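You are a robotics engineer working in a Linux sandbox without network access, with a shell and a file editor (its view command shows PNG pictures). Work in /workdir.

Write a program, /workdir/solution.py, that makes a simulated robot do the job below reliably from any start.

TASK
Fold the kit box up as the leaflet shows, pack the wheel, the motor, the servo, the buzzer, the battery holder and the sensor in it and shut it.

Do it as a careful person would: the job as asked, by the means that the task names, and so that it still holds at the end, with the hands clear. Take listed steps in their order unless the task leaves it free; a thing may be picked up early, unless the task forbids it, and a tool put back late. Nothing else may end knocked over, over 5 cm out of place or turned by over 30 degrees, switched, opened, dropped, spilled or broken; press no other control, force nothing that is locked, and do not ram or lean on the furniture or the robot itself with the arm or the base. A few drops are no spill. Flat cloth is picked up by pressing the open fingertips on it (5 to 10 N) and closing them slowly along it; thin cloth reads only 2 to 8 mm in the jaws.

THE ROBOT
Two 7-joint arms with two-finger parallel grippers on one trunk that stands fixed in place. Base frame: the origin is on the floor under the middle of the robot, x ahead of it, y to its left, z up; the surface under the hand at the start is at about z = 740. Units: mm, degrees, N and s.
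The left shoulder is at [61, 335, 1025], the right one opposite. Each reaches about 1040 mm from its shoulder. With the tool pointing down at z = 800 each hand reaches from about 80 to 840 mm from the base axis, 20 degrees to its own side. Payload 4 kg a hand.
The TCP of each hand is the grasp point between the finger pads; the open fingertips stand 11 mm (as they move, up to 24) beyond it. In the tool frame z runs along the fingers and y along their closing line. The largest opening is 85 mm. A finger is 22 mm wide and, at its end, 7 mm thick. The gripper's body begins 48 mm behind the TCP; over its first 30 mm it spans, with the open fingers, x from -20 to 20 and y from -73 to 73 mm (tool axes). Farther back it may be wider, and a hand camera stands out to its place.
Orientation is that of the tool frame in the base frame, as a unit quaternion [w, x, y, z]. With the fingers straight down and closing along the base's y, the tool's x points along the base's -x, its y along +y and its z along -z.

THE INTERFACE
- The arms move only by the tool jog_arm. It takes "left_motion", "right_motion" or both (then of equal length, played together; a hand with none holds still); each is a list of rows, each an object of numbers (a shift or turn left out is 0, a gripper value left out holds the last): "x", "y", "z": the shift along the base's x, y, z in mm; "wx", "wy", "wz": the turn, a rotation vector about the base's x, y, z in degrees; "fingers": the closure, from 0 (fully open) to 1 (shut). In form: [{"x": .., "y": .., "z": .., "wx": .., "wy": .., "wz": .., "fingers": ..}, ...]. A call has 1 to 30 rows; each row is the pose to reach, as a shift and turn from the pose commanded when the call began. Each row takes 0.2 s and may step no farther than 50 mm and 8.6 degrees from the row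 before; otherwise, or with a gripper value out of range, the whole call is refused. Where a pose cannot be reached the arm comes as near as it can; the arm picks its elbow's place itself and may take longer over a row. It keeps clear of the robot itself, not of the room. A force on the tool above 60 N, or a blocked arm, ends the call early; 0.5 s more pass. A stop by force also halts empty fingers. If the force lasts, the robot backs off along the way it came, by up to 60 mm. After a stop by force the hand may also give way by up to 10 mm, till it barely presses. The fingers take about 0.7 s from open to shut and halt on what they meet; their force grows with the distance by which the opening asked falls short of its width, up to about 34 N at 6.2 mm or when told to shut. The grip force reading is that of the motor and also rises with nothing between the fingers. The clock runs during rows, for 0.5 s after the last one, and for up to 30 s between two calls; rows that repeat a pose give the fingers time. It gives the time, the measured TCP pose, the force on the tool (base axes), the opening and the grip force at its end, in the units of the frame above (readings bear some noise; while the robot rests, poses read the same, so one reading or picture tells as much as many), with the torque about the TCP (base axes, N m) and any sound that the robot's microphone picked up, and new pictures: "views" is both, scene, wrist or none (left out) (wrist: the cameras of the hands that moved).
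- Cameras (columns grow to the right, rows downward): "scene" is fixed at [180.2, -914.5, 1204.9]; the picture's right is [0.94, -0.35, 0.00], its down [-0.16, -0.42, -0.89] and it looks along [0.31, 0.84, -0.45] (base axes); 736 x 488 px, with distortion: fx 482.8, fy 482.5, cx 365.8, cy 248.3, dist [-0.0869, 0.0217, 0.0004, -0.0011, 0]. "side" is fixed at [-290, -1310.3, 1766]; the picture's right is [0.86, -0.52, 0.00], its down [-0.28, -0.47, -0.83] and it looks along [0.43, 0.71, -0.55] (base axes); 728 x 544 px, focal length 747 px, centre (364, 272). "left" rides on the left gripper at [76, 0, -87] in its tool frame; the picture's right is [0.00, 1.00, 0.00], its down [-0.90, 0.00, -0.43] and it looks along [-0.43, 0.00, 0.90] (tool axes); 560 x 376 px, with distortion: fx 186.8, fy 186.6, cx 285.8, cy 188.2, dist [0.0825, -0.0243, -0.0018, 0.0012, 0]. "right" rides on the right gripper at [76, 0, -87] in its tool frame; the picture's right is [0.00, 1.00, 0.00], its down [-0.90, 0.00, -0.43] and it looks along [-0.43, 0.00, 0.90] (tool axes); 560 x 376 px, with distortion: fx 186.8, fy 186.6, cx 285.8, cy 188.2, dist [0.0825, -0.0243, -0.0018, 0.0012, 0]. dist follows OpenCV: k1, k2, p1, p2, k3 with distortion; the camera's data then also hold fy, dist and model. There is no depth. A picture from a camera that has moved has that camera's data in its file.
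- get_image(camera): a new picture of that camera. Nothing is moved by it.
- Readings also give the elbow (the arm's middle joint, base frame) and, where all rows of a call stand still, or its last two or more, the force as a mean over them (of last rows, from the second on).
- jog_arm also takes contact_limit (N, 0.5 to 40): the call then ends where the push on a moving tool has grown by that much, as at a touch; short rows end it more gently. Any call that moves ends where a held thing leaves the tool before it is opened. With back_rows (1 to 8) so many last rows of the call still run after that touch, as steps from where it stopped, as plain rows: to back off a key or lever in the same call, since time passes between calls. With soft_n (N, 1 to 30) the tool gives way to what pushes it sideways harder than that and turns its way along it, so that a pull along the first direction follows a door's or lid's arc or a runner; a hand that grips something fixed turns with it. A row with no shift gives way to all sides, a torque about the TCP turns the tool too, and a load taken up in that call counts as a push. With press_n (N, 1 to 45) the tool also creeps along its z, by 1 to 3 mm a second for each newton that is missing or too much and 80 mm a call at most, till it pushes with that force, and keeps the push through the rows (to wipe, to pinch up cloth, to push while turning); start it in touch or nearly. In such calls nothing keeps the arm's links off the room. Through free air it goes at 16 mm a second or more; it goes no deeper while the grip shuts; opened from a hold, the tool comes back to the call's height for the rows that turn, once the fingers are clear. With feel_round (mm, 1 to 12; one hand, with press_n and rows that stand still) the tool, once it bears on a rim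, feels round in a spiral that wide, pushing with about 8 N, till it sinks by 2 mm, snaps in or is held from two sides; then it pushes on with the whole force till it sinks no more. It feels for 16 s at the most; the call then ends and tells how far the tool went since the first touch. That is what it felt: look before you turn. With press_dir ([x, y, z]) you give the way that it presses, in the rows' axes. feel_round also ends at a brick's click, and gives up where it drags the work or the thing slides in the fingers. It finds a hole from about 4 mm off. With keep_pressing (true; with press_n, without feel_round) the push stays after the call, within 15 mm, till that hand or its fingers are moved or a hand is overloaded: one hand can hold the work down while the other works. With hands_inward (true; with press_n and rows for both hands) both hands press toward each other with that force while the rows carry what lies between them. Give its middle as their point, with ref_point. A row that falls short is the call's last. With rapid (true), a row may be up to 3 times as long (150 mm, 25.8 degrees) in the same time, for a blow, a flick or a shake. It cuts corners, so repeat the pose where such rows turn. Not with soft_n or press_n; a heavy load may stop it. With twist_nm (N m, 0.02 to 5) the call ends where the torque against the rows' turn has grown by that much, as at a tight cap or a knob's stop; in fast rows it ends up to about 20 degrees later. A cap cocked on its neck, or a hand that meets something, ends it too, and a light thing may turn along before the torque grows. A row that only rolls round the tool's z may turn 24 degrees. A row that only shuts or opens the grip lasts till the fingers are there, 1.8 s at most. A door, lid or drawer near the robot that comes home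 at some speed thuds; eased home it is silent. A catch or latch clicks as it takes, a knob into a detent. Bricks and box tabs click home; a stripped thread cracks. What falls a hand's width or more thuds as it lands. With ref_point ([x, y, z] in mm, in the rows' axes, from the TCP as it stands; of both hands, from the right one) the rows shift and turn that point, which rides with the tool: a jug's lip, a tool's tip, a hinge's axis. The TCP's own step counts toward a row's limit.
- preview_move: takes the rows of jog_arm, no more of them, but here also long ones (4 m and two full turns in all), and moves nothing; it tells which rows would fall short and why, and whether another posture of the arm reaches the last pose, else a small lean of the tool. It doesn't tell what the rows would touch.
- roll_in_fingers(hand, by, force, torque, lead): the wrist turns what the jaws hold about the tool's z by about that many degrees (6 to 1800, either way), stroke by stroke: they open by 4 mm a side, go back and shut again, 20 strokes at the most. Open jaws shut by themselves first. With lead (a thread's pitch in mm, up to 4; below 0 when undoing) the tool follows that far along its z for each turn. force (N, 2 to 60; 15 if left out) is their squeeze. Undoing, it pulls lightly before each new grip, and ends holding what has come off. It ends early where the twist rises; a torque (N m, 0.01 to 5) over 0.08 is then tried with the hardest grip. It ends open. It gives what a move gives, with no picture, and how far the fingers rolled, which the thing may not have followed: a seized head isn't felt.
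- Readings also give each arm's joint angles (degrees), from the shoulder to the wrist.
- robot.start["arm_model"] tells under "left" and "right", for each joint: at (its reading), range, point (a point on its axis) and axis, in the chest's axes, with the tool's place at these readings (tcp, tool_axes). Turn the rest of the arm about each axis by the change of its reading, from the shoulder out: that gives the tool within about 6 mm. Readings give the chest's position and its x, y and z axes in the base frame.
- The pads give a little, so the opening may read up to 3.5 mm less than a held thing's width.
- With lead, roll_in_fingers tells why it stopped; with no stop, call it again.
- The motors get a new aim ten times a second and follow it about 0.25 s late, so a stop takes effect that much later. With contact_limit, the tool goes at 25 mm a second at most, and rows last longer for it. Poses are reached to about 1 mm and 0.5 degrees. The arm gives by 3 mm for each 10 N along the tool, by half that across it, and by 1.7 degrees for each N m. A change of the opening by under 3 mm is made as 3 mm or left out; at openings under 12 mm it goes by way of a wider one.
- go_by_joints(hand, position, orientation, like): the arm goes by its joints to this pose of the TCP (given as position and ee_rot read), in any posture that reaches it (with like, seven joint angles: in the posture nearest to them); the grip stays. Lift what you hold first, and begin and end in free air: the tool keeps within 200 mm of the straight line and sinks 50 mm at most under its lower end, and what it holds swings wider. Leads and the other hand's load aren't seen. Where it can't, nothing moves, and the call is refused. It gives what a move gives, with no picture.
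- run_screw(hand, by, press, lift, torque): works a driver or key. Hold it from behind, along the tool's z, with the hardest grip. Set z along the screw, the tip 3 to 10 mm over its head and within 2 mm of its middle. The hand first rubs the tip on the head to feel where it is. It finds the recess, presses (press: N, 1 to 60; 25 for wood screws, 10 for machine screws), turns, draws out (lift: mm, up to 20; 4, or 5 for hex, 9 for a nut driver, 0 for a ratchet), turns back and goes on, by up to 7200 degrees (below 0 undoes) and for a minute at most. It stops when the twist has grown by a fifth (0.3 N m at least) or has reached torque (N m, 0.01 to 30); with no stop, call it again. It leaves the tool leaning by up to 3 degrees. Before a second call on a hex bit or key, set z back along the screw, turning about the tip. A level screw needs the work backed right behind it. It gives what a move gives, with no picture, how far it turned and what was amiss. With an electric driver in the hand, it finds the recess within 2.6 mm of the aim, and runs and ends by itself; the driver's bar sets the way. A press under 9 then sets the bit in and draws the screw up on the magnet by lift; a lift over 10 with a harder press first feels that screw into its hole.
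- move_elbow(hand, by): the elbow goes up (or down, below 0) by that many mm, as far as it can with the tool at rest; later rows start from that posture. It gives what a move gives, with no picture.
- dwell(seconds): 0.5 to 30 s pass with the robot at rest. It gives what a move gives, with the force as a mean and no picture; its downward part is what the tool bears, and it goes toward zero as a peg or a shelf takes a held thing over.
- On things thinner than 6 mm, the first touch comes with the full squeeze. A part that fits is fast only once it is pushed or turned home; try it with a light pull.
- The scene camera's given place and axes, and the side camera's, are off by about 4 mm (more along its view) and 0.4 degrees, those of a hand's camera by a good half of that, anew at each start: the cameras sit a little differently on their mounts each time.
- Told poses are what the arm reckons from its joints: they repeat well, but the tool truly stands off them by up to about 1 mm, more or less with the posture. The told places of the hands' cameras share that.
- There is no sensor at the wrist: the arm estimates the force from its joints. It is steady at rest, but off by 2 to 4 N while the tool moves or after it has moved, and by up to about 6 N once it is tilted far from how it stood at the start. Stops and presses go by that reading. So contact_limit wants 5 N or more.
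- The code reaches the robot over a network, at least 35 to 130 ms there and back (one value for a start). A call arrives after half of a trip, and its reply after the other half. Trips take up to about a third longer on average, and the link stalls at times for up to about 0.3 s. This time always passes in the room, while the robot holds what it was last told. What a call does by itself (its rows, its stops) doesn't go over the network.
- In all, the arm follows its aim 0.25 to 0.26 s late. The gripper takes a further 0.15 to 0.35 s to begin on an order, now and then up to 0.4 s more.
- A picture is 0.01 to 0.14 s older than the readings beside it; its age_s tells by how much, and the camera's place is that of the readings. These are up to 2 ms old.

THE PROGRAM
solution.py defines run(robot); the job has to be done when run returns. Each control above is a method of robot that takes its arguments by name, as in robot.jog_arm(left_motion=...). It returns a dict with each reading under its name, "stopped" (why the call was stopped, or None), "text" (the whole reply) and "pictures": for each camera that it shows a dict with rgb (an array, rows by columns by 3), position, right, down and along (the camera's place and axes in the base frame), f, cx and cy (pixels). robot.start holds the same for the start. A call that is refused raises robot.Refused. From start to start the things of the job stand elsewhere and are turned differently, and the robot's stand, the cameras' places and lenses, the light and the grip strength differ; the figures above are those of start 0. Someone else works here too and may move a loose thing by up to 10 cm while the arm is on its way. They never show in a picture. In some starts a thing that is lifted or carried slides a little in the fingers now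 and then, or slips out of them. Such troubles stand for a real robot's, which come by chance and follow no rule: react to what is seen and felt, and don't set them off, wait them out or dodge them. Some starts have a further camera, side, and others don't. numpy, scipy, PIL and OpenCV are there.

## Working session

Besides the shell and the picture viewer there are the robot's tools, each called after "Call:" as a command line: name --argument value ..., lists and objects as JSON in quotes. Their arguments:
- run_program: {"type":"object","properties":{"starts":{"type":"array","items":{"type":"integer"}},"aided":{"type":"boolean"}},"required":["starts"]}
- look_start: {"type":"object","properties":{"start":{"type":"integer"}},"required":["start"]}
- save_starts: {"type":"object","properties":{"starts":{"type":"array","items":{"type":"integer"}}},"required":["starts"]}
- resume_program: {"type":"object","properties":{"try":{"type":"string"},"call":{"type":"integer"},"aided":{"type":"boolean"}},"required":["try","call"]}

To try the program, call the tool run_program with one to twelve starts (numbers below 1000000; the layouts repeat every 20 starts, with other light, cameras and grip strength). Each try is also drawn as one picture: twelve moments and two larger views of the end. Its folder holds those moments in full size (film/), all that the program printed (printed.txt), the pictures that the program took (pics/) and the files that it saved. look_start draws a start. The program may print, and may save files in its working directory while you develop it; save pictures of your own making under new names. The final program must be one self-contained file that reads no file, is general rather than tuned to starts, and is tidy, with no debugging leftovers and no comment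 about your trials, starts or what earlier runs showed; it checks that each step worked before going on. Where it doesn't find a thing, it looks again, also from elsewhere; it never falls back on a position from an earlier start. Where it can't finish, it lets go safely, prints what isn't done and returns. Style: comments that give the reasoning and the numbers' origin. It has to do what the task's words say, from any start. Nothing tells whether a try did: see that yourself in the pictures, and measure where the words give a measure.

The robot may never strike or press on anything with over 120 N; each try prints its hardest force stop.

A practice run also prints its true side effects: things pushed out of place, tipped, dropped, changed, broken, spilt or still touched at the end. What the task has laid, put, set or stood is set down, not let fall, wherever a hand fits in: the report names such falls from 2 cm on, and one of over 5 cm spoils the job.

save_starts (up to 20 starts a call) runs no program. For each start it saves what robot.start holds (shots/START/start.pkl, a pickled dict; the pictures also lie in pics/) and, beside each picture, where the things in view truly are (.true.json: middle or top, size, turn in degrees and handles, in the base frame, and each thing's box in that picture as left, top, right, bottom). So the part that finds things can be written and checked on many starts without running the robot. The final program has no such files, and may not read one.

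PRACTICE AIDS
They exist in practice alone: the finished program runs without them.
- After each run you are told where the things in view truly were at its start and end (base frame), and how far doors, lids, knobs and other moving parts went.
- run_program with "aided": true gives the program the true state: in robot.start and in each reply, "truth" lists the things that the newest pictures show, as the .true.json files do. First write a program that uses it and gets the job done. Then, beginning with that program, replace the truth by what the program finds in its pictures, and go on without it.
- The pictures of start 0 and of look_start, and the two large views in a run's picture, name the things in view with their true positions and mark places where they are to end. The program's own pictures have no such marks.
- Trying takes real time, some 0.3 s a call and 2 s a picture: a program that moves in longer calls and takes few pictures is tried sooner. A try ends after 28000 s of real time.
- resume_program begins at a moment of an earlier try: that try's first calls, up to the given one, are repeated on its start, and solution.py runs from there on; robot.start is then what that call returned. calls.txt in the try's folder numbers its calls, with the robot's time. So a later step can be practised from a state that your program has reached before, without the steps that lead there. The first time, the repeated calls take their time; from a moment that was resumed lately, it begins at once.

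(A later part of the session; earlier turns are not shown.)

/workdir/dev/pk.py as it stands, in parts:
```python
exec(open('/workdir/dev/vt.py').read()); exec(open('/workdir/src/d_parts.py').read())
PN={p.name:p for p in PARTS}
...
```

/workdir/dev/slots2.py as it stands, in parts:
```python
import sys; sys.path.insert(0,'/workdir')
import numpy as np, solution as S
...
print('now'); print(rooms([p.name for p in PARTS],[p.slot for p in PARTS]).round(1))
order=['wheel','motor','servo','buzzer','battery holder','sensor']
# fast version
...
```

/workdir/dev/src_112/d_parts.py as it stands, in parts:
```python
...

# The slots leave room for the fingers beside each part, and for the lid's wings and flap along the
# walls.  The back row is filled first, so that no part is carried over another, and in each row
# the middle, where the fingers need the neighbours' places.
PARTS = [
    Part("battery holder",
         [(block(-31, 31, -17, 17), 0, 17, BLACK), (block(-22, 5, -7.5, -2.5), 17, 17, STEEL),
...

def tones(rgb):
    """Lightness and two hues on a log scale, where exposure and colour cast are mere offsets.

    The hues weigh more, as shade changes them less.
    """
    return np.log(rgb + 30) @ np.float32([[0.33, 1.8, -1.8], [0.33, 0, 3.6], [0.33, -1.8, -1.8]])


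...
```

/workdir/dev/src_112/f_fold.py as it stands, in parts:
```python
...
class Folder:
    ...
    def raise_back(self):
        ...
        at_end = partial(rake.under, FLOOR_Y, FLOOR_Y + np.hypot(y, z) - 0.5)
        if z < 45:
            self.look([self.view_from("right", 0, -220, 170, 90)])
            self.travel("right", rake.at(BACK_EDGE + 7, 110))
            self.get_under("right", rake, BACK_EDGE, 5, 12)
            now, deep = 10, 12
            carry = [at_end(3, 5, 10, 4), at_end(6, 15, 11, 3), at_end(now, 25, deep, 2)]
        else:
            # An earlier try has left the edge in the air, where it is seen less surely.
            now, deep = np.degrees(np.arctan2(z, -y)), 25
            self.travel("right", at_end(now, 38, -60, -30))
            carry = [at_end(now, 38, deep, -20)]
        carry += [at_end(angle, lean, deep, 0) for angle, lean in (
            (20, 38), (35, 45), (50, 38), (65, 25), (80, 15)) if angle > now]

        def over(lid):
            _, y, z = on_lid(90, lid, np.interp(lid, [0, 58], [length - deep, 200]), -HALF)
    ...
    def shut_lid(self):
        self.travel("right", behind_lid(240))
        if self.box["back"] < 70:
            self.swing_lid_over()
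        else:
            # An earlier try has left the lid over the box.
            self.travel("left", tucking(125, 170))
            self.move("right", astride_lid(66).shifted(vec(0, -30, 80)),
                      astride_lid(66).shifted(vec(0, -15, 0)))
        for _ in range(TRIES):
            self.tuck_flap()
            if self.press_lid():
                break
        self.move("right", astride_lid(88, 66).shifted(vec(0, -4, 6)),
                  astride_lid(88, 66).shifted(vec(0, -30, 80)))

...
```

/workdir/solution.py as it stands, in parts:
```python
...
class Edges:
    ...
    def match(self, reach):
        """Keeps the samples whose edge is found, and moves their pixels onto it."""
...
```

```bash
cd /workdir && python - <<'E'
import re
s=open('src/d_parts.py').read()
a=s.index('# The slots leave room'); b=s.index('def tones')
blk=s[a:b]
items=re.split(r'(?=    Part\(")',blk[blk.index('PARTS = [\n')+len('PARTS = [\n'):blk.rindex(']\n')])[1:]
d={re.match(r'    Part\("([^"]+)"',i).group(1):i for i in items}
slots={'wheel':(-54,-17,0),'motor':(5,-38,90),'servo':(51,-25,0),'buzzer':(-41,43,90),'battery holder':(12,36,90),'sensor':(58,31,0)}
new='''# In the order in which the task names them.  The slots leave 4 mm to spare round each part and
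# the fingers beside it, and room for the lid's wings and flap along the walls.  The back row is
# filled first, so that no part is carried over another.
PARTS = [
'''+''.join(re.sub(r'slot=\([^)]*\)',f'slot={v}',d[k]) for k,v in slots.items())+']\n\n\n'
open('src/d_parts.py','w').write(s[:a]+new+s[b:])
f=open('src/f_fold.py').read()
f=f.replace("# An earlier try has left the edge in the air, where it is seen less surely.","# On a repeat of this step the edge stands in the air, where it is seen less surely.")
f=f.replace("# An earlier try has left the lid over the box.","# On a repeat of this step the lid already stands over the box.")
open('src/f_fold.py','w').write(f)
E
./mk src/[a-z]_*.py; awk 'length>100' solution.py; diff dev/final_112.py solution.py; python - <<'E'
import sys; sys.path.insert(0,'/workdir')
src=open('/workdir/dev/slots2.py').read()
exec(src[:src.index("order=['wheel'")])
E
grep -n "PARTS" solution.py; find . -iname '*leaf*' | head
```

```text
526,528c526,528
< # The slots leave room for the fingers beside each part, and for the lid's wings and flap along the
< # walls.  The back row is filled first, so that no part is carried over another, and in each row
< # the middle, where the fingers need the neighbours' places.
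---
> # In the order in which the task names them.  The slots leave 4 mm to spare round each part and
> # the fingers beside it, and room for the lid's wings and flap along the walls.  The back row is
> # filled first, so that no part is carried over another.
530,533d529
<     Part("battery holder",
<          [(block(-31, 31, -17, 17), 0, 17, BLACK), (block(-22, 5, -7.5, -2.5), 17, 17, STEEL),
<           (block(17, 26, 5.5, 10), 17, 18, RED)],
<          grips={0: 34, 90: 62}, slot=(0, -38, 90), least=0.55),
538c534,538
<          grips=dict.fromkeys((0, 90, 45, 135), 50), slot=(-54, -24, 0), least=0.6),
---
>          grips=dict.fromkeys((0, 90, 45, 135), 50), slot=(-54, -17, 0), least=0.6),
>     Part("motor",
>          [(block(24, 29, -9, 9), 2, 17, BLACK), (block(7, 25, -10, 10), 1, 18, STEEL),
>           (block(-30, 7, -11, 11), 0, 19, YELLOW), (disc(2.7, -19), 19, 23, WHITE)],
>          grips={0: 22, 90: 60}, slot=(5, -38, 90), least=0.65),
543,547c543
<          grips={0: 42, 90: 54}, slot=(53, -26, 0), least=0.6),
<     Part("motor",
<          [(block(24, 29, -9, 9), 2, 17, BLACK), (block(7, 25, -10, 10), 1, 18, STEEL),
<           (block(-30, 7, -11, 11), 0, 19, YELLOW), (disc(2.7, -19), 19, 23, WHITE)],
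<          grips={0: 22, 90: 60}, slot=(4, 37, 90), least=0.65),
---
>          grips={0: 42, 90: 54}, slot=(51, -25, 0), least=0.6),
551c547,551
<          grips=dict.fromkeys((0, 45, 135, 90), 30), slot=(-42, 46, 90), least=0.65),
---
>          grips=dict.fromkeys((0, 45, 135, 90), 30), slot=(-41, 43, 90), least=0.65),
>     Part("battery holder",
>          [(block(-31, 31, -17, 17), 0, 17, BLACK), (block(-22, 5, -7.5, -2.5), 17, 17, STEEL),
>           (block(17, 26, 5.5, 10), 17, 18, RED)],
>          grips={0: 34, 90: 62}, slot=(12, 36, 90), least=0.55),
556c556
<          grips={0: 22, 90: 48}, slot=(47, 44, 90), least=0.5),
---
>          grips={0: 22, 90: 48}, slot=(58, 31, 0), least=0.5),
1379c1379
<             # An earlier try has left the edge in the air, where it is seen less surely.
---
>             # On a repeat of this step the edge stands in the air, where it is seen less surely.
1511c1511
<             # An earlier try has left the lid over the box.
---
>             # On a repeat of this step the lid already stands over the box.
now
[[10.   inf  7. ]
 [ 7.6 23.  10. ]
 [ 6.   8.   8. ]
 [ 4.  14.2 10. ]
 [ 4.   9.2  8. ]
 [ 7.   5.   4. ]]
529:PARTS = [
1678:                for other in [other for other in PARTS if other not in self.seen]:
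1705:                 for other in PARTS[PARTS.index(part) + 1:]]
1862:        self.look_in_box(PARTS)
1863:        for part in PARTS:
1903:        for part in PARTS:
1907:               lambda: all(map(self.lies_packed, PARTS)))
```

```bash
cd /workdir && sed -n 1,330p src/f_fold.py
```

```text
# ---------------------------------------------------------------------------- poses on the box

def outward(angle):
    """The way a back panel runs that stands `angle` degrees up from flat."""
    return vec(0, -cos(angle), sin(angle))


def inward(angle):
    """The normal of that panel's inner face."""
    return vec(0, sin(angle), cos(angle))


def on_lid(back, lid, way, off=0.0):
    """The point `way` up the lid's middle and `off` to its inside, at these hinge angles."""
    return (vec(0, -FLOOR_Y, HALF) + WALL * outward(back) + way * outward(back + lid)
            + off * inward(back + lid))


def forward(angle):
    """The way a front panel runs that stands `angle` degrees up from flat."""
    return vec(0, cos(angle), sin(angle))


def on_front(front, top, inner, way, off=0.0):
    """The point `way` down the inner wall and `off` to its outside; angles are from flat."""
    return (vec(0, FLOOR_Y, HALF) + WALL * forward(front) + TOP * forward(top)
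            + way * forward(inner) + off * forward(inner - 90))


def jaws(first, second):
    """Both fingertips' inner edges at two points of the YZ plane, the camera to the far side."""
    y = unit(second - first)
    return tips((first + second) / 2, axes_from(y, np.cross(EX, y)), np.linalg.norm(second - first))


def astride_lid(lid, way=60):
    """One fingertip behind the upright back wall, the other `way` up the lid at this angle."""
    return jaws(on_lid(90, lid, way, -HALF), vec(0, -FLOOR_Y - 2 * HALF, 44))


def behind_lid(z):
    """The shut fingers beyond the reach of the open lid, slanting so as to pass under it."""
    return tips(vec(0, -360, z), axes_from(-inward(60), -outward(60)), y=-13)


def tucking(y, z):
    """The upper corners of the open fingertips at this place before the flap.

    Leaning by 48 degrees, the fingers pass between the lid's edge and the wall's top.
    """
    return tips(vec(0, y, z), down(90, -48), OPEN, x=-PAD)


# Ways to pin the floor, each leaning away from where the other hand works.  Spread fingers also
# keep the box from turning when its lid is pushed sideways.
HOLD_AT_FRONT = "left", tips(vec(0, 55, 2 * HALF), down(0, -35))
HOLD_AT_BACK = "right", tips(vec(0, -50, 2 * HALF), down(0, 35))
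HOLD_SPREAD = "left", tips(vec(0, 15, 2 * HALF), down(90, -10), 80, x=PAD)


class Rake:
    """Poses of the two fingertips, side by side along a panel's free edge."""

    def __init__(self, foot, out, along, camera_out=False, gap=OPEN):
        self.foot, self.out, self.along, self.gap = foot, out, along, gap
        self.camera = 1 if camera_out else -1

    def at(self, way, z, lean=0.0, other=None):
        """The leading corners `way` out from the foot at height z; the second may be elsewhere."""
        half = (self.gap / 2 + 3.5) * self.along  # to the middle of a 7 mm finger
        first, second = (self.foot + w * self.out + h * EZ + side
                         for (w, h), side in (((way, z), half), (other or (way, z), -half)))
        y = unit(first - second)
        y = y * np.sign(y @ np.cross(-EZ, self.camera * self.out))
        z = -(cos(lean) * EZ + sin(lean) * self.out)
        return tips((first + second) / 2, axes_from(y, unit(z - y * (y @ z))), self.gap,
                    x=-self.camera * PAD)

    def under(self, hinge, edge, angle, lean, below, beyond):
        """The fingers carrying the edge of a strip that stands `angle` up from its hinge.

        Their tips lie `below` the edge, and their faces press `beyond` it.
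        """
        length = edge - hinge
        return self.at(hinge + length * cos(angle) - below * sin(lean) - beyond * cos(lean),
                       HALF + length * sin(angle) - below * cos(lean) + beyond * sin(lean), lean)


# ---------------------------------------------------------------------------- folding

# The waypoints below follow the arcs of the cutting pattern's panels, and keep fingers and palm
# (whose sizes the task gives) a few mm from the panels that aren't meant.  They ask for a few mm
# more than a touch wherever a push is wanted, as the arm gives by 1.5 to 3 mm for each 10 N.

# This card springs back: bent to a peak and held for 4 s, it rests at about 0.64 (peak - 12).
# So a panel that is to stand square is bent to some 155 degrees.
SET_TIME = 4.0
LOW = -0.5  # fingertips at this height graze the table, and so meet the whole of a card's edge
STAGGER = 8.0  # keeps the second finger off an edge, though the first gives way by some 4 mm
TRUE_FIT = 0.5  # a true fit finds more than this share of the outline, a false one about a third
FAIR_FIT = 0.4  # enough to go on with, as shade and the hands may hide edges


def rest_angle(peak):
    return 0.64 * (peak - 12)


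class Folder:
    """The steps of the leaflet, with the looks that guide and check them."""

    def __init__(self, robot):
        self.arms = Arms(robot)
        self.mounts = dict.fromkeys(HANDS, np.zeros(6))
        self.box = None
        self.first_x = None  # where the blank lay: beyond that, the leaflet may stand
        self.room = None  # where the blank is to be folded

    def move(self, side, *poses, **options):
        return self.arms.move({side: [pose.on(self.box) for pose in poses]}, **options)

    def travel(self, side, pose):
        self.arms.travel(side, pose.on(self.box))

    # ---- looking

    def view_from(self, side, x, y, z, azimuth):
        self.travel(side, tips(vec(x, y, z), down(azimuth), OPEN))
        return self.arms.view(side)

    def go_aside(self, side, higher=0):
        """Takes a hand to where it overlooks its end of the box and is out of the other's way.

        The front end grows shorter as it is rolled, and the back end taller as it is raised.
        """
        if side == "left":
            y, z, azimuth = (80, 170, 90) if self.box["inner"] > 60 else (160, 150, -90)
        else:
            y, z, azimuth = (-210, 300, 90) if self.box["back"] > 5 else (-150, 150, 90)
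        self.travel(side, tips(vec(0, y, z + higher), down(azimuth), OPEN))

    def overview(self, side, higher=0):
        self.go_aside(side, higher)
        return self.arms.view(side)

    def expect(self, changes):
        self.box = self.box.changed(changes)

    def look(self, views, *hinges, spans=(0, 30, 110)):
        """Finds the box anew with the angles of these hinges; returns the share of outline found.

        The search grows wider till it spans the 10 cm by which someone may have moved the box.
        """
        springy = {"back": 10, "lid": 10, "flap": 4} if self.box["back"] > 5 else {}
        free = {"x": 5, "y": 5, "yaw": 2, **springy, **dict.fromkeys(hinges, 10)}
        best, most = self.box, 0.3
        for span in spans:
            guess = search_near(self.box, views, self.mounts, span) if span else self.box
            box, _, found = fit_box(guess, views, self.mounts, free)
            # A wider search has more chances to go wrong, so it has to do clearly better.
            if found > most + 0.05:
                best, most = box, found
            if found > TRUE_FIT:
                break
        self.box = best
        return most

    def locate(self, side):
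        """Looks for the box, from higher up and farther round if need be: no step is a guess."""
        if not any(self.look([self.overview(side, higher)], spans=(0, 30, span)) > FAIR_FIT
                   for higher, span in ((0, 110), (50, 110), (100, 160))):
            raise GiveUp("the box isn't to be seen as it should be")

    def folded(self, views, goal, slack=25):
        """Whether these hinges have come to their angles, rather than stopped on the way there."""
        before = {hinge: self.box[hinge] for hinge in goal}
        panels = list({panel for hinge in goal for panel in family(hinge)})
        self.expect(goal)
        self.look(views, *goal, spans=(0, 30))

        def rating(box):
            return likeness(box, views, self.mounts, panels, 2)
        short = max((self.box.changed({hinge: before[hinge] + k * (goal[hinge] - before[hinge])
                                       for hinge in goal}) for k in np.arange(0, 0.71, 0.05)),
                    key=rating)
        # A panel seen edge on shows little either way; four more edge samples are real evidence.
        if rating(short) > rating(self.box) + 4:
            self.box = short
        return (self.look(views, *goal) > FAIR_FIT
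                and all(abs(self.box[hinge] - goal[hinge]) < slack for hinge in goal))

    def lies_at(self, side, x, y):
        """Whether a slide has brought the box near enough to its place for both arms to reach."""
        self.look([self.overview(side)])
        return np.hypot(self.box["x"] - x, self.box["y"] - y) < 35 and abs(self.box["yaw"]) < 15

    # ---- finding the blank and making room for the work

    def find(self):
        """Finds the blank from where the right hand starts, or else from elsewhere on its side."""
        place = {"x": 10, "y": 10, "yaw": 3}
        for lookout in (None, (450, -200), (400, -420), (450, 0)):
            if lookout:
                self.arms.travel("right", tips(vec(*lookout, TABLE + 300), down(90), OPEN))
            views = [self.arms.view("right")]
            self.box = find_blank(views, self.mounts)
            if fit_box(self.box, views, self.mounts, place)[2] < 0.3:
                continue
            # Views from three sides also tell how the camera sits on its mount.
            views += [self.view_from("right", 0, y, 160, azimuth)
                      for y, azimuth in ((-60, -50), (-130, 20), (-30, 120))]
            box, mounts, found = fit_box(self.box, views, self.mounts, place, calibrate=["right"])
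            if found > TRUE_FIT + 0.1:
                self.box, self.mounts, self.first_x = box, mounts, box["x"]
                # The far side's fingers need 30 mm beyond the blank, the front ones 255 mm before
                # its middle; the left arm has room to work with that middle below y = -140.
                board = board_edge(box, views, mounts, min(self.first_x + 35, 450))
                self.room = min(self.first_x - 30, 450), min(board - 255, -140)
                return
        raise GiveUp("the flat box isn't to be seen")

    def aim_left_camera(self):
        """Tells how the left camera sits on its mount, from the blank as the right one saw it."""
        self.look([self.view_from("right", 0, -230, 160, 90)])
        views = [self.view_from("left", x, 110, 160, azimuth)
                 for x, azimuth in ((40, -150), (-10, 0))]
        _, self.mounts, _ = fit_box(self.box, views, self.mounts, {"x": 0.5, "y": 0.5, "yaw": 0.1},
                                    calibrate=["left"])

    def make_room(self):
        """Slides the blank square to the robot, and clear of the parts' board and the leaflet."""
        goal = self.box.changed({"x": self.room[0], "y": self.room[1], "yaw": 0})
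        touch = {"left": tips(vec(0, 55, 2 * HALF + 5), down(0, -25)),
                 "right": tips(vec(0, -260, 2 * HALF + 5), down(0, 25))}
        for side in ("right", "left"):
            self.travel(side, touch[side].raised(100))
        self.arms.move({side: [pose.on(self.box)] for side, pose in touch.items()})
        self.arms.slide({side: pose.on(goal) for side, pose in touch.items()})
        self.box = goal
        for side in HANDS:
            self.arms.lift(side, 60)

    def draw_out(self):
        """Slides the box out with the holding hand: its near side is too close to the shoulder.

        The raised far side has freed 53 mm of the table, of which this takes 35.
        """
        shift = min(self.first_x + 35, 460) - self.box["x"]
        if shift > 15:
            self.arms.let_go("left", 0)
            self.arms.slide({"left": self.arms.aim["left"].shifted(shift * EX)})
            self.expect({"x": self.box["x"] + shift})
            self.arms.lift("left", 70)

    def wing_room(self):
        """Where the right hand reaches both wings without folding its elbow to the end."""
        return min(self.first_x + 65, 455), -195

    def shift_box(self):
        """Takes the box by its locked front wall and slides it to where the wings are turned."""
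        self.release()
        grip = tips(vec(0, FLOOR_Y - TOP / 2, 25), down(0))
        self.travel("left", grip.opened(50).raised(80))
        self.move("left", grip.opened(50))
        self.move("left", grip)
        self.expect(dict(zip(("x", "y", "yaw"), (*self.wing_room(), 0))))
        self.move("left", grip, step=15, twist=2)
        self.move("left", grip.opened(40))
        self.move("left", grip.opened(40).raised(80))

    # ---- holding the box while the other hand works

    def release(self):
        for side in list(self.arms.holding):
            self.arms.let_go(side, 100)
            self.go_aside(side)

    def pin(self, side, pose, force):
        """Has this hand take over, and press the box down at this pose."""
        self.release()
        self.locate(side)
        self.travel(side, pose.raised(90))
        self.move(side, pose.raised(8))
        self.arms.hold(side, force)
        if self.arms.pose(side).position[2] < pose.on(self.box).position[2] - 15:
            raise Mishap("the holding fingers have slipped off")

    def hold_floor(self, side, pose):
        """35 N give the friction to bear the 15 N or so that bend a crease."""
        if side not in self.arms.holding:
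            self.pin(side, pose, 35)
            self.locate("left" if side == "right" else "right")

    def hold_front(self, tilt, force):
        """Pins the locked front wall with the open left fingers, leaning away from the lid.

        Its top is only 7 mm wide.  Set a little askew, one of the fingers is sure to land on it.
        """
        axes = turn(EZ, 3.5) @ down(90, -tilt)
        self.pin("left", tips(vec(0, 90, 56), axes, OPEN, x=PAD), force)

    # ---- lifting an edge off the table

    def feel_edge(self, side, rake, edge):
        """Corrects the box's place by a touch on an edge, which is surer than the cameras' 3 mm."""
        touch = rake.at(edge - 4, LOW, other=(edge - 4 + STAGGER, LOW))
        self.move(side, rake.at(edge + 5, LOW, other=(edge + 5 + STAGGER, LOW)), touch, step=5)
        out = self.box.axes @ rake.out
        short = (self.arms.pose(side).position - touch.on(self.box).position) @ out
        # Set askew, the finger meets the edge 1 mm before its middle gets there.
        if short > 1.5:
            x, y, _ = self.box.origin + (short - 5) * out
            self.expect({"x": x, "y": y})

    def get_under(self, side, rake, edge, squeeze, rise):
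        """Gets both fingertips below an edge that lies flat on the table.

        One finger presses against the edge and lifts it by friction, the other takes it over
        lower down, and the first then follows.
        """
        near, far = edge - squeeze, edge - squeeze + STAGGER
        self.move(side, *(rake.at(edge + 6, z, other=(edge + 6 + STAGGER, z)) for z in (90, 8)))
        self.feel_edge(side, rake, edge)
        self.move(side, rake.at(near, LOW, other=(far, LOW)), step=5)
        self.move(side, rake.at(near, rise, other=(far, LOW)),
                  *(rake.at(*first, other=(near, LOW))
                    for first in ((near, rise), (far, rise), (far, LOW), (near, LOW))), step=2.7)

    # ---- the leaflet's steps 2 and 3: sides and ears

    def fold_side(self, s):
```

Call:
run_program --starts '[18000,18101,18202,18303,18404,18505,18612,18713,18814,18915,19016,19119]'

```text
start 18000: the program ran to its end; ended at 1141 s after 508 calls; force stops 0; side effects: none; picture: runs/114_start18000/film.png
truly, at the start (base frame, mm): kit box middle [449.0, -160.0, 741.0], turned 172.0 degrees; wheel middle [654.0, 232.0, 758.0], turned -114.0 degrees; kit box inside top [449.0, -162.0, 743.0], turned 172.0 degrees; motor middle [569.0, 266.0, 760.0], turned -22.0 degrees; servo middle [537.0, 194.0, 759.0], turned -27.0 degrees; buzzer middle [620.0, 155.0, 758.0], turned -29.0 degrees; battery holder middle [481.0, 305.0, 758.0], turned -26.0 degrees; sensor middle [449.0, 231.0, 758.0], turned -21.0 degrees; goods board middle [545.0, 233.0, 744.0], turned -114.0 degrees; kit box front wall middle [465.0, -43.0, 741.0], turned to -0.0 degrees (shut 90.0, open 0.0); kit box wall top middle [469.0, -14.0, 741.0], turned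 to -0.0 degrees (shut 90.0, open 0.0); kit box inner wall middle [473.0, 16.0, 741.0], turned to -0.0 degrees (shut 90.0, open 0.0); kit box right front ear middle [343.0, -28.0, 741.0], turned to -0.0 degrees (shut 90.0, open 0.0); kit box left front ear middle [586.0, -60.0, 741.0], turned to -0.0 degrees (shut 90.0, open 0.0); kit box right side middle [327.0, -144.0, 741.0], turned to 0.0 degrees (shut 90.0, open 0.0); kit box left side middle [571.0, -177.0, 741.0], turned to 0.0 degrees (shut 90.0, open 0.0)
truly, at the end (base frame, mm): kit box middle [456.0, -196.0, 741.0], turned -180.0 degrees; wheel middle [404.0, -215.0, 752.0], turned 151.0 degrees; kit box inside top [456.0, -198.0, 743.0], turned -180.0 degrees; motor middle [461.0, -233.0, 754.0], turned -89.0 degrees; servo middle [508.0, -223.0, 753.0], turned 0.0 degrees; buzzer middle [415.0, -154.0, 752.0], turned -92.0 degrees; battery holder middle [467.0, -161.0, 752.0], turned -89.0 degrees; sensor middle [514.0, -166.0, 752.0], turned 0.0 degrees; kit box right lid wing middle [364.0, -200.0, 773.0], turned to 90.6 degrees (shut 90.0, open 0.0); kit box right side middle [360.0, -196.0, 768.0], turned to 89.7 degrees (shut 90.0, open 0.0); kit box lid middle [456.0, -203.0, 794.0], turned to 92.7 degrees (shut 90.0, open 0.0); kit box right back ear middle [389.0, -285.0, 768.0], turned to 89.5 degrees (shut 90.0, open 0.0); kit box right front ear middle [389.0, -108.0, 768.0], turned to 89.6 degrees (shut 90.0, open 0.0); kit box wall top middle [456.0, -108.0, 794.0], turned to 94.4 degrees (shut 90.0, open 0.0); kit box back wall middle [456.0, -289.0, 768.0], turned to 87.6 degrees (shut 90.0, open 0.0); kit box lid flap middle [456.0, -116.0, 771.0], turned to 87.0 degrees (shut 90.0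, open 0.0)
truly, parts that move: kit box front wall turns from 90 (shut) to 0 (open) degrees: -0 at the start, -0 to 90.5 on the way, 89.5 at the end; kit box wall top turns from 90 (shut) to 0 (open) degrees: -0 at the start, -0 to 97.7 on the way, 94.4 at the end; kit box inner wall turns from 90 (shut) to 0 (open) degrees: -0 at the start, -0.4 to 108.5 on the way, 84.8 at the end; kit box right front ear turns from 90 (shut) to 0 (open) degrees: -0 at the start, -34.6 to 156.4 on the way, 89.6 at the end; kit box left front ear turns from 90 (shut) to 0 (open) degrees: -0 at the start, -51.6 to 157.4 on the way, 89.6 at the end; kit box right side turns from 90 (shut) to 0 (open) degrees: 0 at the start, 0 to 148.5 on the way, 89.7 at the end; kit box left side turns from 90 (shut) to 0 (open) degrees: 0 at the start, 0 to 153 on the way, 89.8 at the end; kit box back wall turns from 90 (shut) to 0 (open) degrees: -0 at the start, -0 to 90.5 on the way, 87.6 at the end
The servo isn't where it was seen.
The box is folded, packed and shut.

start 18101: the program ran to its end; ended at 1225 s after 521 calls; force stops 0; side effects: none; picture: runs/114_start18101/film.png
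truly, at the start (base frame, mm): kit box middle [423.0, -122.0, 741.0], turned 162.0 degrees; wheel middle [346.0, 313.0, 758.0], turned 53.0 degrees; kit box inside top [422.0, -124.0, 743.0], turned 162.0 degrees; motor middle [420.0, 260.0, 760.0], turned 145.0 degrees; servo middle [468.0, 323.0, 759.0], turned 140.0 degrees; buzzer middle [396.0, 381.0, 758.0], turned 138.0 degrees; battery holder middle [498.0, 202.0, 758.0], turned 141.0 degrees; sensor middle [545.0, 266.0, 758.0], turned 146.0 degrees; kit box front wall middle [459.0, -9.0, 741.0], turned to -0.0 degrees (shut 90.0, open 0.0); kit box wall top middle [468.0, 19.0, 741.0], turned to -0.0 degrees (shut 90.0, open 0.0); kit box inner wall middle [476.0, 47.0, 741.0], turned to -0.0 degrees (shut 90.0, open 0.0); kit box left front ear middle [576.0, -47.0, 741.0], turned to -0.0 degrees (shut 90.0, open 0.0); kit box left side middle [540.0, -159.0, 741.0], turned to 0.0 degrees (shut 90.0, open 0.0); kit box right front ear middle [341.0, 27.0, 741.0], turned to -0.0 degrees (shut 90.0, open 0.0); kit box right side middle [305.0, -85.0, 741.0], turned to 0.0 degrees (shut 90.0, open 0.0); kit box back wall middle [387.0, -235.0, 741.0], turned to -0.0 degrees (shut 90.0, open 0.0)
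truly, at the end (base frame, mm): kit box middle [457.0, -195.0, 741.0], turned 180.0 degrees; kit box inside top [457.0, -197.0, 743.0], turned 180.0 degrees; motor middle [462.0, -235.0, 754.0], turned 89.0 degrees; servo middle [506.0, -220.0, 753.0], turned 1.0 degrees; battery holder middle [470.0, -160.0, 752.0], turned 90.0 degrees; sensor middle [516.0, -163.0, 752.0], turned 180.0 degrees; kit box right lid wing middle [364.0, -198.0, 772.0], turned to 88.0 degrees (shut 90.0, open 0.0); kit box right side middle [360.0, -194.0, 768.0], turned to 89.5 degrees (shut 90.0, open 0.0); kit box lid middle [457.0, -202.0, 793.0], turned to 93.1 degrees (shut 90.0, open 0.0); kit box right back ear middle [389.0, -283.0, 768.0], turned to 89.5 degrees (shut 90.0, open 0.0); kit box back wall middle [457.0, -288.0, 768.0], turned to 87.7 degrees (shut 90.0, open 0.0); kit box right front ear middle [390.0, -106.0, 768.0], turned to 89.6 degrees (shut 90.0, open 0.0); kit box wall top middle [458.0, -106.0, 794.0], turned to 92.0 degrees (shut 90.0, open 0.0); kit box lid flap middle [458.0, -115.0, 770.0], turned to 86.7 degrees (shut 90.0, open 0.0); kit box inner wall middle [458.0, -110.0, 768.0], turned to 87.2 degrees (shut 90.0, open 0.0); kit box front wall middle [458.0, -103.0, 768.0], turned to 89.5 degrees (shut 90.0, open 0.0)
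truly, parts that move: kit box front wall turns from 90 (shut) to 0 (open) degrees: -0 at the start, -0 to 90.5 on the way, 89.5 at the end; kit box wall top turns from 90 (shut) to 0 (open) degrees: -0 at the start, -0 to 98.2 on the way, 92 at the end; kit box inner wall turns from 90 (shut) to 0 (open) degrees: -0 at the start, -0.5 to 106.1 on the way, 87.2 at the end; kit box left front ear turns from 90 (shut) to 0 (open) degrees: -0 at the start, -56.5 to 156.1 on the way, 89.6 at the end; kit box left side turns from 90 (shut) to 0 (open) degrees: 0 at the start, 0 to 154.3 on the way, 89.5 at the end; kit box right front ear turns from 90 (shut) to 0 (open) degrees: -0 at the start, -30.6 to 156.1 on the way, 89.6 at the end; kit box right side turns from 90 (shut) to 0 (open) degrees: 0 at the start, 0 to 147.6 on the way, 89.5 at the end; kit box back wall turns from 90 (shut) to 0 (open) degrees: -0 at the start, -0 to 90.5 on the way, 87.7 at the end
The servo has slipped out of the fingers.
The box is folded, packed and shut.

start 18202: the program ran to its end; ended at 1150 s after 506 calls; force stops 0; side effects: none; picture: runs/114_start18202/film.png
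truly, at the start (base frame, mm): kit box middle [467.0, -45.0, 741.0], turned 165.0 degrees; wheel middle [394.0, 265.0, 758.0], turned 97.0 degrees; kit box inside top [467.0, -47.0, 743.0], turned 165.0 degrees; motor middle [484.0, 279.0, 760.0], turned -171.0 degrees; servo middle [475.0, 357.0, 759.0], turned -176.0 degrees; buzzer middle [383.0, 349.0, 758.0], turned -178.0 degrees; battery holder middle [580.0, 291.0, 758.0], turned -175.0 degrees; sensor middle [570.0, 370.0, 758.0], turned -170.0 degrees; kit box right side middle [349.0, -12.0, 741.0], turned to 0.0 degrees (shut 90.0, open 0.0); kit box right front ear middle [380.0, 101.0, 741.0], turned to -0.0 degrees (shut 90.0, open 0.0); kit box front wall middle [499.0, 69.0, 741.0], turned to -0.0 degrees (shut 90.0, open 0.0); kit box right back ear middle [318.0, -126.0, 741.0], turned to 0.0 degrees (shut 90.0, open 0.0); kit box wall top middle [507.0, 98.0, 741.0], turned to -0.0 degrees (shut 90.0, open 0.0); kit box back wall middle [436.0, -159.0, 741.0], turned to -0.0 degrees (shut 90.0, open 0.0); kit box inner wall middle [515.0, 126.0, 741.0], turned to -0.0 degrees (shut 90.0, open 0.0); kit box left side middle [586.0, -78.0, 741.0], turned to 0.0 degrees (shut 90.0, open 0.0)
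truly, at the end (base frame, mm): kit box middle [460.0, -197.0, 741.0], turned 180.0 degrees; wheel middle [405.0, -215.0, 752.0], turned -37.0 degrees; kit box inside top [460.0, -199.0, 743.0], turned 180.0 degrees; motor middle [465.0, -236.0, 754.0], turned 90.0 degrees; servo middle [511.0, -223.0, 753.0], turned 180.0 degrees; buzzer middle [419.0, -153.0, 752.0], turned 89.0 degrees; battery holder middle [472.0, -163.0, 752.0], turned 90.0 degrees; sensor middle [519.0, -166.0, 752.0], turned 180.0 degrees; kit box right lid wing middle [369.0, -200.0, 773.0], turned to 92.0 degrees (shut 90.0, open 0.0); kit box right side middle [363.0, -197.0, 768.0], turned to 89.4 degrees (shut 90.0, open 0.0); kit box lid middle [460.0, -204.0, 793.0], turned to 93.0 degrees (shut 90.0, open 0.0); kit box right back ear middle [392.0, -285.0, 768.0], turned to 89.5 degrees (shut 90.0, open 0.0); kit box right front ear middle [393.0, -108.0, 768.0], turned to 89.6 degrees (shut 90.0, open 0.0); kit box wall top middle [460.0, -109.0, 794.0], turned to 91.6 degrees (shut 90.0, open 0.0); kit box back wall middle [459.0, -290.0, 768.0], turned to 87.7 degrees (shut 90.0, open 0.0); kit box lid flap middle [460.0, -117.0, 770.0], turned to 86.7 degrees (shut 90.0, open 0.0)
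truly, parts that move: kit box right side turns from 90 (shut) to 0 (open) degrees: 0 at the start, 0 to 148.7 on the way, 89.4 at the end; kit box right front ear turns from 90 (shut) to 0 (open) degrees: -0 at the start, -35.4 to 156 on the way, 89.6 at the end; kit box front wall turns from 90 (shut) to 0 (open) degrees: -0 at the start, -0 to 90.6 on the way, 89.5 at the end; kit box right back ear turns from 90 (shut) to 0 (open) degrees: 0 at the start, -35.4 to 156.5 on the way, 89.5 at the end; kit box wall top turns from 90 (shut) to 0 (open) degrees: -0 at the start, -0 to 98.4 on the way, 91.6 at the end; kit box back wall turns from 90 (shut) to 0 (open) degrees: -0 at the start, -0 to 90.5 on the way, 87.7 at the end; kit box inner wall turns from 90 (shut) to 0 (open) degrees: -0 at the start, -0.5 to 109.3 on the way, 87.6 at the end; kit box left side turns from 90 (shut) to 0 (open) degrees: 0 at the start, 0 to 151.1 on the way, 89.4 at the end
The motor has slipped out of the fingers.
The box is folded, packed and shut.

start 18303: the program ran to its end; ended at 1105 s after 485 calls; force stops 0; side effects: none; picture: runs/114_start18303/film.png
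truly, at the start (base frame, mm): kit box middle [512.0, -100.0, 741.0], turned -167.0 degrees; wheel middle [406.0, 249.0, 758.0], turned 89.0 degrees; kit box inside top [512.0, -102.0, 743.0], turned -167.0 degrees; motor middle [497.0, 249.0, 760.0], turned -179.0 degrees; servo middle [499.0, 328.0, 759.0], turned 176.0 degrees; buzzer middle [407.0, 333.0, 758.0], turned 174.0 degrees; battery holder middle [594.0, 248.0, 758.0], turned 177.0 degrees; sensor middle [595.0, 328.0, 758.0], turned -178.0 degrees; kit box right side middle [392.0, -127.0, 741.0], turned to 0.0 degrees (shut 90.0, open 0.0); kit box front wall middle [486.0, 15.0, 741.0], turned to -0.0 degrees (shut 90.0, open 0.0); kit box right front ear middle [366.0, -12.0, 741.0], turned to -0.0 degrees (shut 90.0, open 0.0); goods board middle [506.0, 289.0, 744.0], turned 89.0 degrees; kit box wall top middle [479.0, 45.0, 741.0], turned to -0.0 degrees (shut 90.0, open 0.0); kit box inner wall middle [473.0, 73.0, 741.0], turned to -0.0 degrees (shut 90.0, open 0.0); kit box back wall middle [538.0, -215.0, 741.0], turned to -0.0 degrees (shut 90.0, open 0.0); kit box right back ear middle [418.0, -242.0, 741.0], turned to 0.0 degrees (shut 90.0, open 0.0)
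truly, at the end (base frame, mm): kit box middle [459.0, -200.0, 741.0], turned -180.0 degrees; wheel middle [406.0, -218.0, 752.0], turned 73.0 degrees; kit box inside top [459.0, -202.0, 743.0], turned -180.0 degrees; motor middle [464.0, -239.0, 754.0], turned 90.0 degrees; servo middle [510.0, -226.0, 753.0], turned -180.0 degrees; buzzer middle [418.0, -157.0, 752.0], turned 91.0 degrees; battery holder middle [471.0, -166.0, 752.0], turned 90.0 degrees; sensor middle [518.0, -169.0, 752.0], turned 180.0 degrees; kit box right lid wing middle [367.0, -204.0, 773.0], turned to 91.1 degrees (shut 90.0, open 0.0); kit box right side middle [362.0, -200.0, 768.0], turned to 89.7 degrees (shut 90.0, open 0.0); kit box lid middle [459.0, -207.0, 794.0], turned to 92.9 degrees (shut 90.0, open 0.0); kit box right back ear middle [392.0, -289.0, 768.0], turned to 89.5 degrees (shut 90.0, open 0.0); kit box right front ear middle [391.0, -112.0, 768.0], turned to 89.6 degrees (shut 90.0, open 0.0); kit box wall top middle [459.0, -111.0, 794.0], turned to 94.1 degrees (shut 90.0, open 0.0); kit box back wall middle [459.0, -293.0, 768.0], turned to 87.6 degrees (shut 90.0, open 0.0); kit box lid flap middle [459.0, -120.0, 771.0], turned to 86.9 degrees (shut 90.0, open 0.0)
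truly, parts that move: kit box right side turns from 90 (shut) to 0 (open) degrees: 0 at the start, 0 to 148.9 on the way, 89.7 at the end; kit box front wall turns from 90 (shut) to 0 (open) degrees: -0 at the start, -0 to 90.6 on the way, 89.5 at the end; kit box right front ear turns from 90 (shut) to 0 (open) degrees: -0 at the start, -36.3 to 156.5 on the way, 89.6 at the end; kit box wall top turns from 90 (shut) to 0 (open) degrees: -0 at the start, -0 to 98.6 on the way, 94.1 at the end; kit box inner wall turns from 90 (shut) to 0 (open) degrees: -0 at the start, -0.3 to 109 on the way, 85.1 at the end; kit box back wall turns from 90 (shut) to 0 (open) degrees: -0 at the start, -0 to 90.5 on the way, 87.6 at the end; kit box right back ear turns from 90 (shut) to 0 (open) degrees: 0 at the start, -36.2 to 156.2 on the way, 89.5 at the end; kit box left back ear turns from 90 (shut) to 0 (open) degrees: 0 at the start, -47.2 to 156.2 on the way, 89.5 at the end
The box is folded, packed and shut.

start 18404: the program ran to its end; ended at 1051 s after 444 calls; force stops 3, the hardest at 128 N; side effects: none; picture: runs/114_start18404/film.png
truly, at the start (base frame, mm): kit box middle [517.0, -138.0, 741.0], turned 178.0 degrees; wheel middle [622.0, 240.0, 758.0], turned -112.0 degrees; kit box inside top [517.0, -139.0, 743.0], turned 178.0 degrees; motor middle [536.0, 271.0, 760.0], turned -20.0 degrees; servo middle [507.0, 198.0, 759.0], turned -25.0 degrees; buzzer middle [591.0, 162.0, 758.0], turned -27.0 degrees; battery holder middle [446.0, 307.0, 758.0], turned -24.0 degrees; sensor middle [417.0, 232.0, 758.0], turned -19.0 degrees; goods board middle [513.0, 237.0, 744.0], turned -112.0 degrees; kit box right side middle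 [394.0, -134.0, 741.0], turned to 0.0 degrees (shut 90.0, open 0.0); kit box right front ear middle [398.0, -17.0, 741.0], turned to -0.0 degrees (shut 90.0, open 0.0); kit box front wall middle [521.0, -19.0, 741.0], turned to -0.0 degrees (shut 90.0, open 0.0); kit box wall top middle [522.0, 10.0, 741.0], turned to -0.0 degrees (shut 90.0, open 0.0); kit box inner wall middle [523.0, 40.0, 741.0], turned to -0.0 degrees (shut 90.0, open 0.0); kit box right back ear middle [391.0, -252.0, 741.0], turned to 0.0 degrees (shut 90.0, open 0.0); kit box back wall middle [514.0, -256.0, 741.0], turned to -0.0 degrees (shut 90.0, open 0.0)
truly, at the end (base frame, mm): kit box middle [459.0, -197.0, 741.0], turned -180.0 degrees; wheel middle [405.0, -215.0, 752.0], turned 144.0 degrees; kit box inside top [459.0, -198.0, 743.0], turned -180.0 degrees; motor middle [465.0, -235.0, 754.0], turned -90.0 degrees; servo middle [510.0, -222.0, 753.0], turned 1.0 degrees; buzzer middle [506.0, -73.0, 749.0], turned -80.0 degrees; battery holder middle [446.0, 307.0, 758.0], turned -24.0 degrees; sensor middle [417.0, 232.0, 758.0], turned -19.0 degrees; kit box lid flap middle [460.0, -464.0, 893.0], turned to 58.8 degrees (shut 90.0, open 0.0); kit box lid middle [460.0, -404.0, 814.0], turned to 25.5 degrees (shut 90.0, open 0.0); kit box left lid wing middle [551.0, -393.0, 832.0], turned to 91.3 degrees (shut 90.0, open 0.0); kit box right lid wing middle [368.0, -393.0, 832.0], turned to 89.8 degrees (shut 90.0, open 0.0); goods board middle [513.0, 237.0, 744.0], turned -112.0 degrees
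truly, parts that move: kit box right side turns from 90 (shut) to 0 (open) degrees: 0 at the start, 0 to 147.2 on the way, 89.6 at the end; kit box right front ear turns from 90 (shut) to 0 (open) degrees: -0 at the start, -29 to 156.5 on the way, 89.6 at the end; kit box front wall turns from 90 (shut) to 0 (open) degrees: -0 at the start, -0 to 90.5 on the way, 89.5 at the end; kit box wall top turns from 90 (shut) to 0 (open) degrees: -0 at the start, -0 to 98.1 on the way, 93.2 at the end; kit box inner wall turns from 90 (shut) to 0 (open) degrees: -0 at the start, -0.3 to 108.8 on the way, 86.1 at the end; kit box right back ear turns from 90 (shut) to 0 (open) degrees: 0 at the start, -28.9 to 156 on the way, 90.3 at the end; kit box back wall turns from 90 (shut) to 0 (open) degrees: -0 at the start, -0 to 16.2 on the way, 16.2 at the end; kit box left back ear turns from 90 (shut) to 0 (open) degrees: 0 at the start, -42 to 155.7 on the way, 89.8 at the end
The buzzer isn't where it was seen.
The buzzer has slipped out of the fingers.
The buzzer isn't where it was seen.
Freeing the hands: stopped (left hand): the force on the tool passed its limit at 128 N (the readings are from after the stop); the commanded pose is now the measured one
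Not yet right: packing the buzzer.
Freeing the hands: stopped (left hand): the force on the tool passed its limit at 65 N (the readings are from after the stop); the commanded pose is now the measured one
Not yet right: packing the buzzer.
Freeing the hands: stopped (left hand): the force on the tool passed its limit at 60 N (the readings are from after the stop); the commanded pose is now the measured one
Not yet right: packing the buzzer.
Stopped at packing the buzzer: it hasn't worked in 3 tries.
Not done: packing the buzzer; packing the battery holder; packing the sensor; keeping all six parts in; shutting the lid

start 18505: the program ran to its end; ended at 1145 s after 505 calls; force stops 0; side effects: none; picture: runs/114_start18505/film.png
truly, at the start (base frame, mm): kit box middle [447.0, -119.0, 741.0], turned 173.0 degrees; wheel middle [591.0, 248.0, 758.0], turned -94.0 degrees; kit box inside top [447.0, -121.0, 743.0], turned 173.0 degrees; motor middle [500.0, 252.0, 760.0], turned -2.0 degrees; servo middle [494.0, 173.0, 759.0], turned -7.0 degrees; buzzer middle [585.0, 164.0, 758.0], turned -9.0 degrees; battery holder middle [403.0, 259.0, 758.0], turned -6.0 degrees; sensor middle [398.0, 179.0, 758.0], turned -1.0 degrees; goods board middle [488.0, 213.0, 744.0], turned -94.0 degrees; kit box front wall middle [461.0, -1.0, 741.0], turned to -0.0 degrees (shut 90.0, open 0.0); kit box wall top middle [464.0, 28.0, 741.0], turned to -0.0 degrees (shut 90.0, open 0.0); kit box inner wall middle [467.0, 57.0, 741.0], turned to -0.0 degrees (shut 90.0, open 0.0); kit box left side middle [569.0, -133.0, 741.0], turned to 0.0 degrees (shut 90.0, open 0.0); kit box right side middle [325.0, -105.0, 741.0], turned to 0.0 degrees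 (shut 90.0, open 0.0); kit box left front ear middle [583.0, -16.0, 741.0], turned to -0.0 degrees (shut 90.0, open 0.0); kit box right front ear middle [338.0, 12.0, 741.0], turned to -0.0 degrees (shut 90.0, open 0.0)
truly, at the end (base frame, mm): kit box middle [456.0, -195.0, 741.0], turned 179.0 degrees; wheel middle [401.0, -213.0, 752.0], turned -110.0 degrees; kit box inside top [456.0, -197.0, 743.0], turned 179.0 degrees; motor middle [461.0, -232.0, 754.0], turned -91.0 degrees; servo middle [507.0, -223.0, 753.0], turned -1.0 degrees; buzzer middle [416.0, -152.0, 752.0], turned -91.0 degrees; battery holder middle [469.0, -160.0, 752.0], turned -91.0 degrees; sensor middle [514.0, -165.0, 752.0], turned -1.0 degrees; kit box right lid wing middle [364.0, -197.0, 773.0], turned to 89.9 degrees (shut 90.0, open 0.0); kit box right side middle [360.0, -193.0, 768.0], turned to 89.5 degrees (shut 90.0, open 0.0); kit box lid middle [456.0, -202.0, 793.0], turned to 93.0 degrees (shut 90.0, open 0.0); kit box right back ear middle [388.0, -282.0, 768.0], turned to 89.5 degrees (shut 90.0, open 0.0); kit box right front ear middle [390.0, -106.0, 768.0], turned to 89.6 degrees (shut 90.0, open 0.0); kit box wall top middle [458.0, -107.0, 794.0], turned to 92.5 degrees (shut 90.0, open 0.0); kit box back wall middle [455.0, -288.0, 768.0], turned to 87.7 degrees (shut 90.0, open 0.0); kit box lid flap middle [458.0, -115.0, 770.0], turned to 86.7 degrees (shut 90.0, open 0.0)
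truly, parts that move: kit box front wall turns from 90 (shut) to 0 (open) degrees: -0 at the start, -0 to 90.5 on the way, 89.5 at the end; kit box wall top turns from 90 (shut) to 0 (open) degrees: -0 at the start, -0.1 to 98.2 on the way, 92.5 at the end; kit box inner wall turns from 90 (shut) to 0 (open) degrees: -0 at the start, -0.5 to 109 on the way, 86.7 at the end; kit box left side turns from 90 (shut) to 0 (open) degrees: 0 at the start, 0 to 153.5 on the way, 89.6 at the end; kit box right side turns from 90 (shut) to 0 (open) degrees: 0 at the start, 0 to 147.2 on the way, 89.5 at the end; kit box left front ear turns from 90 (shut) to 0 (open) degrees: -0 at the start, -53.6 to 156.1 on the way, 89.6 at the end; kit box right front ear turns from 90 (shut) to 0 (open) degrees: -0 at the start, -29 to 156.3 on the way, 89.6 at the end; kit box back wall turns from 90 (shut) to 0 (open) degrees: -0 at the start, -0 to 90.5 on the way, 87.7 at the end
The box is folded, packed and shut.

start 18612: the program ran to its end; ended at 1219 s after 517 calls; force stops 0; side effects: none; picture: runs/114_start18612/film.png
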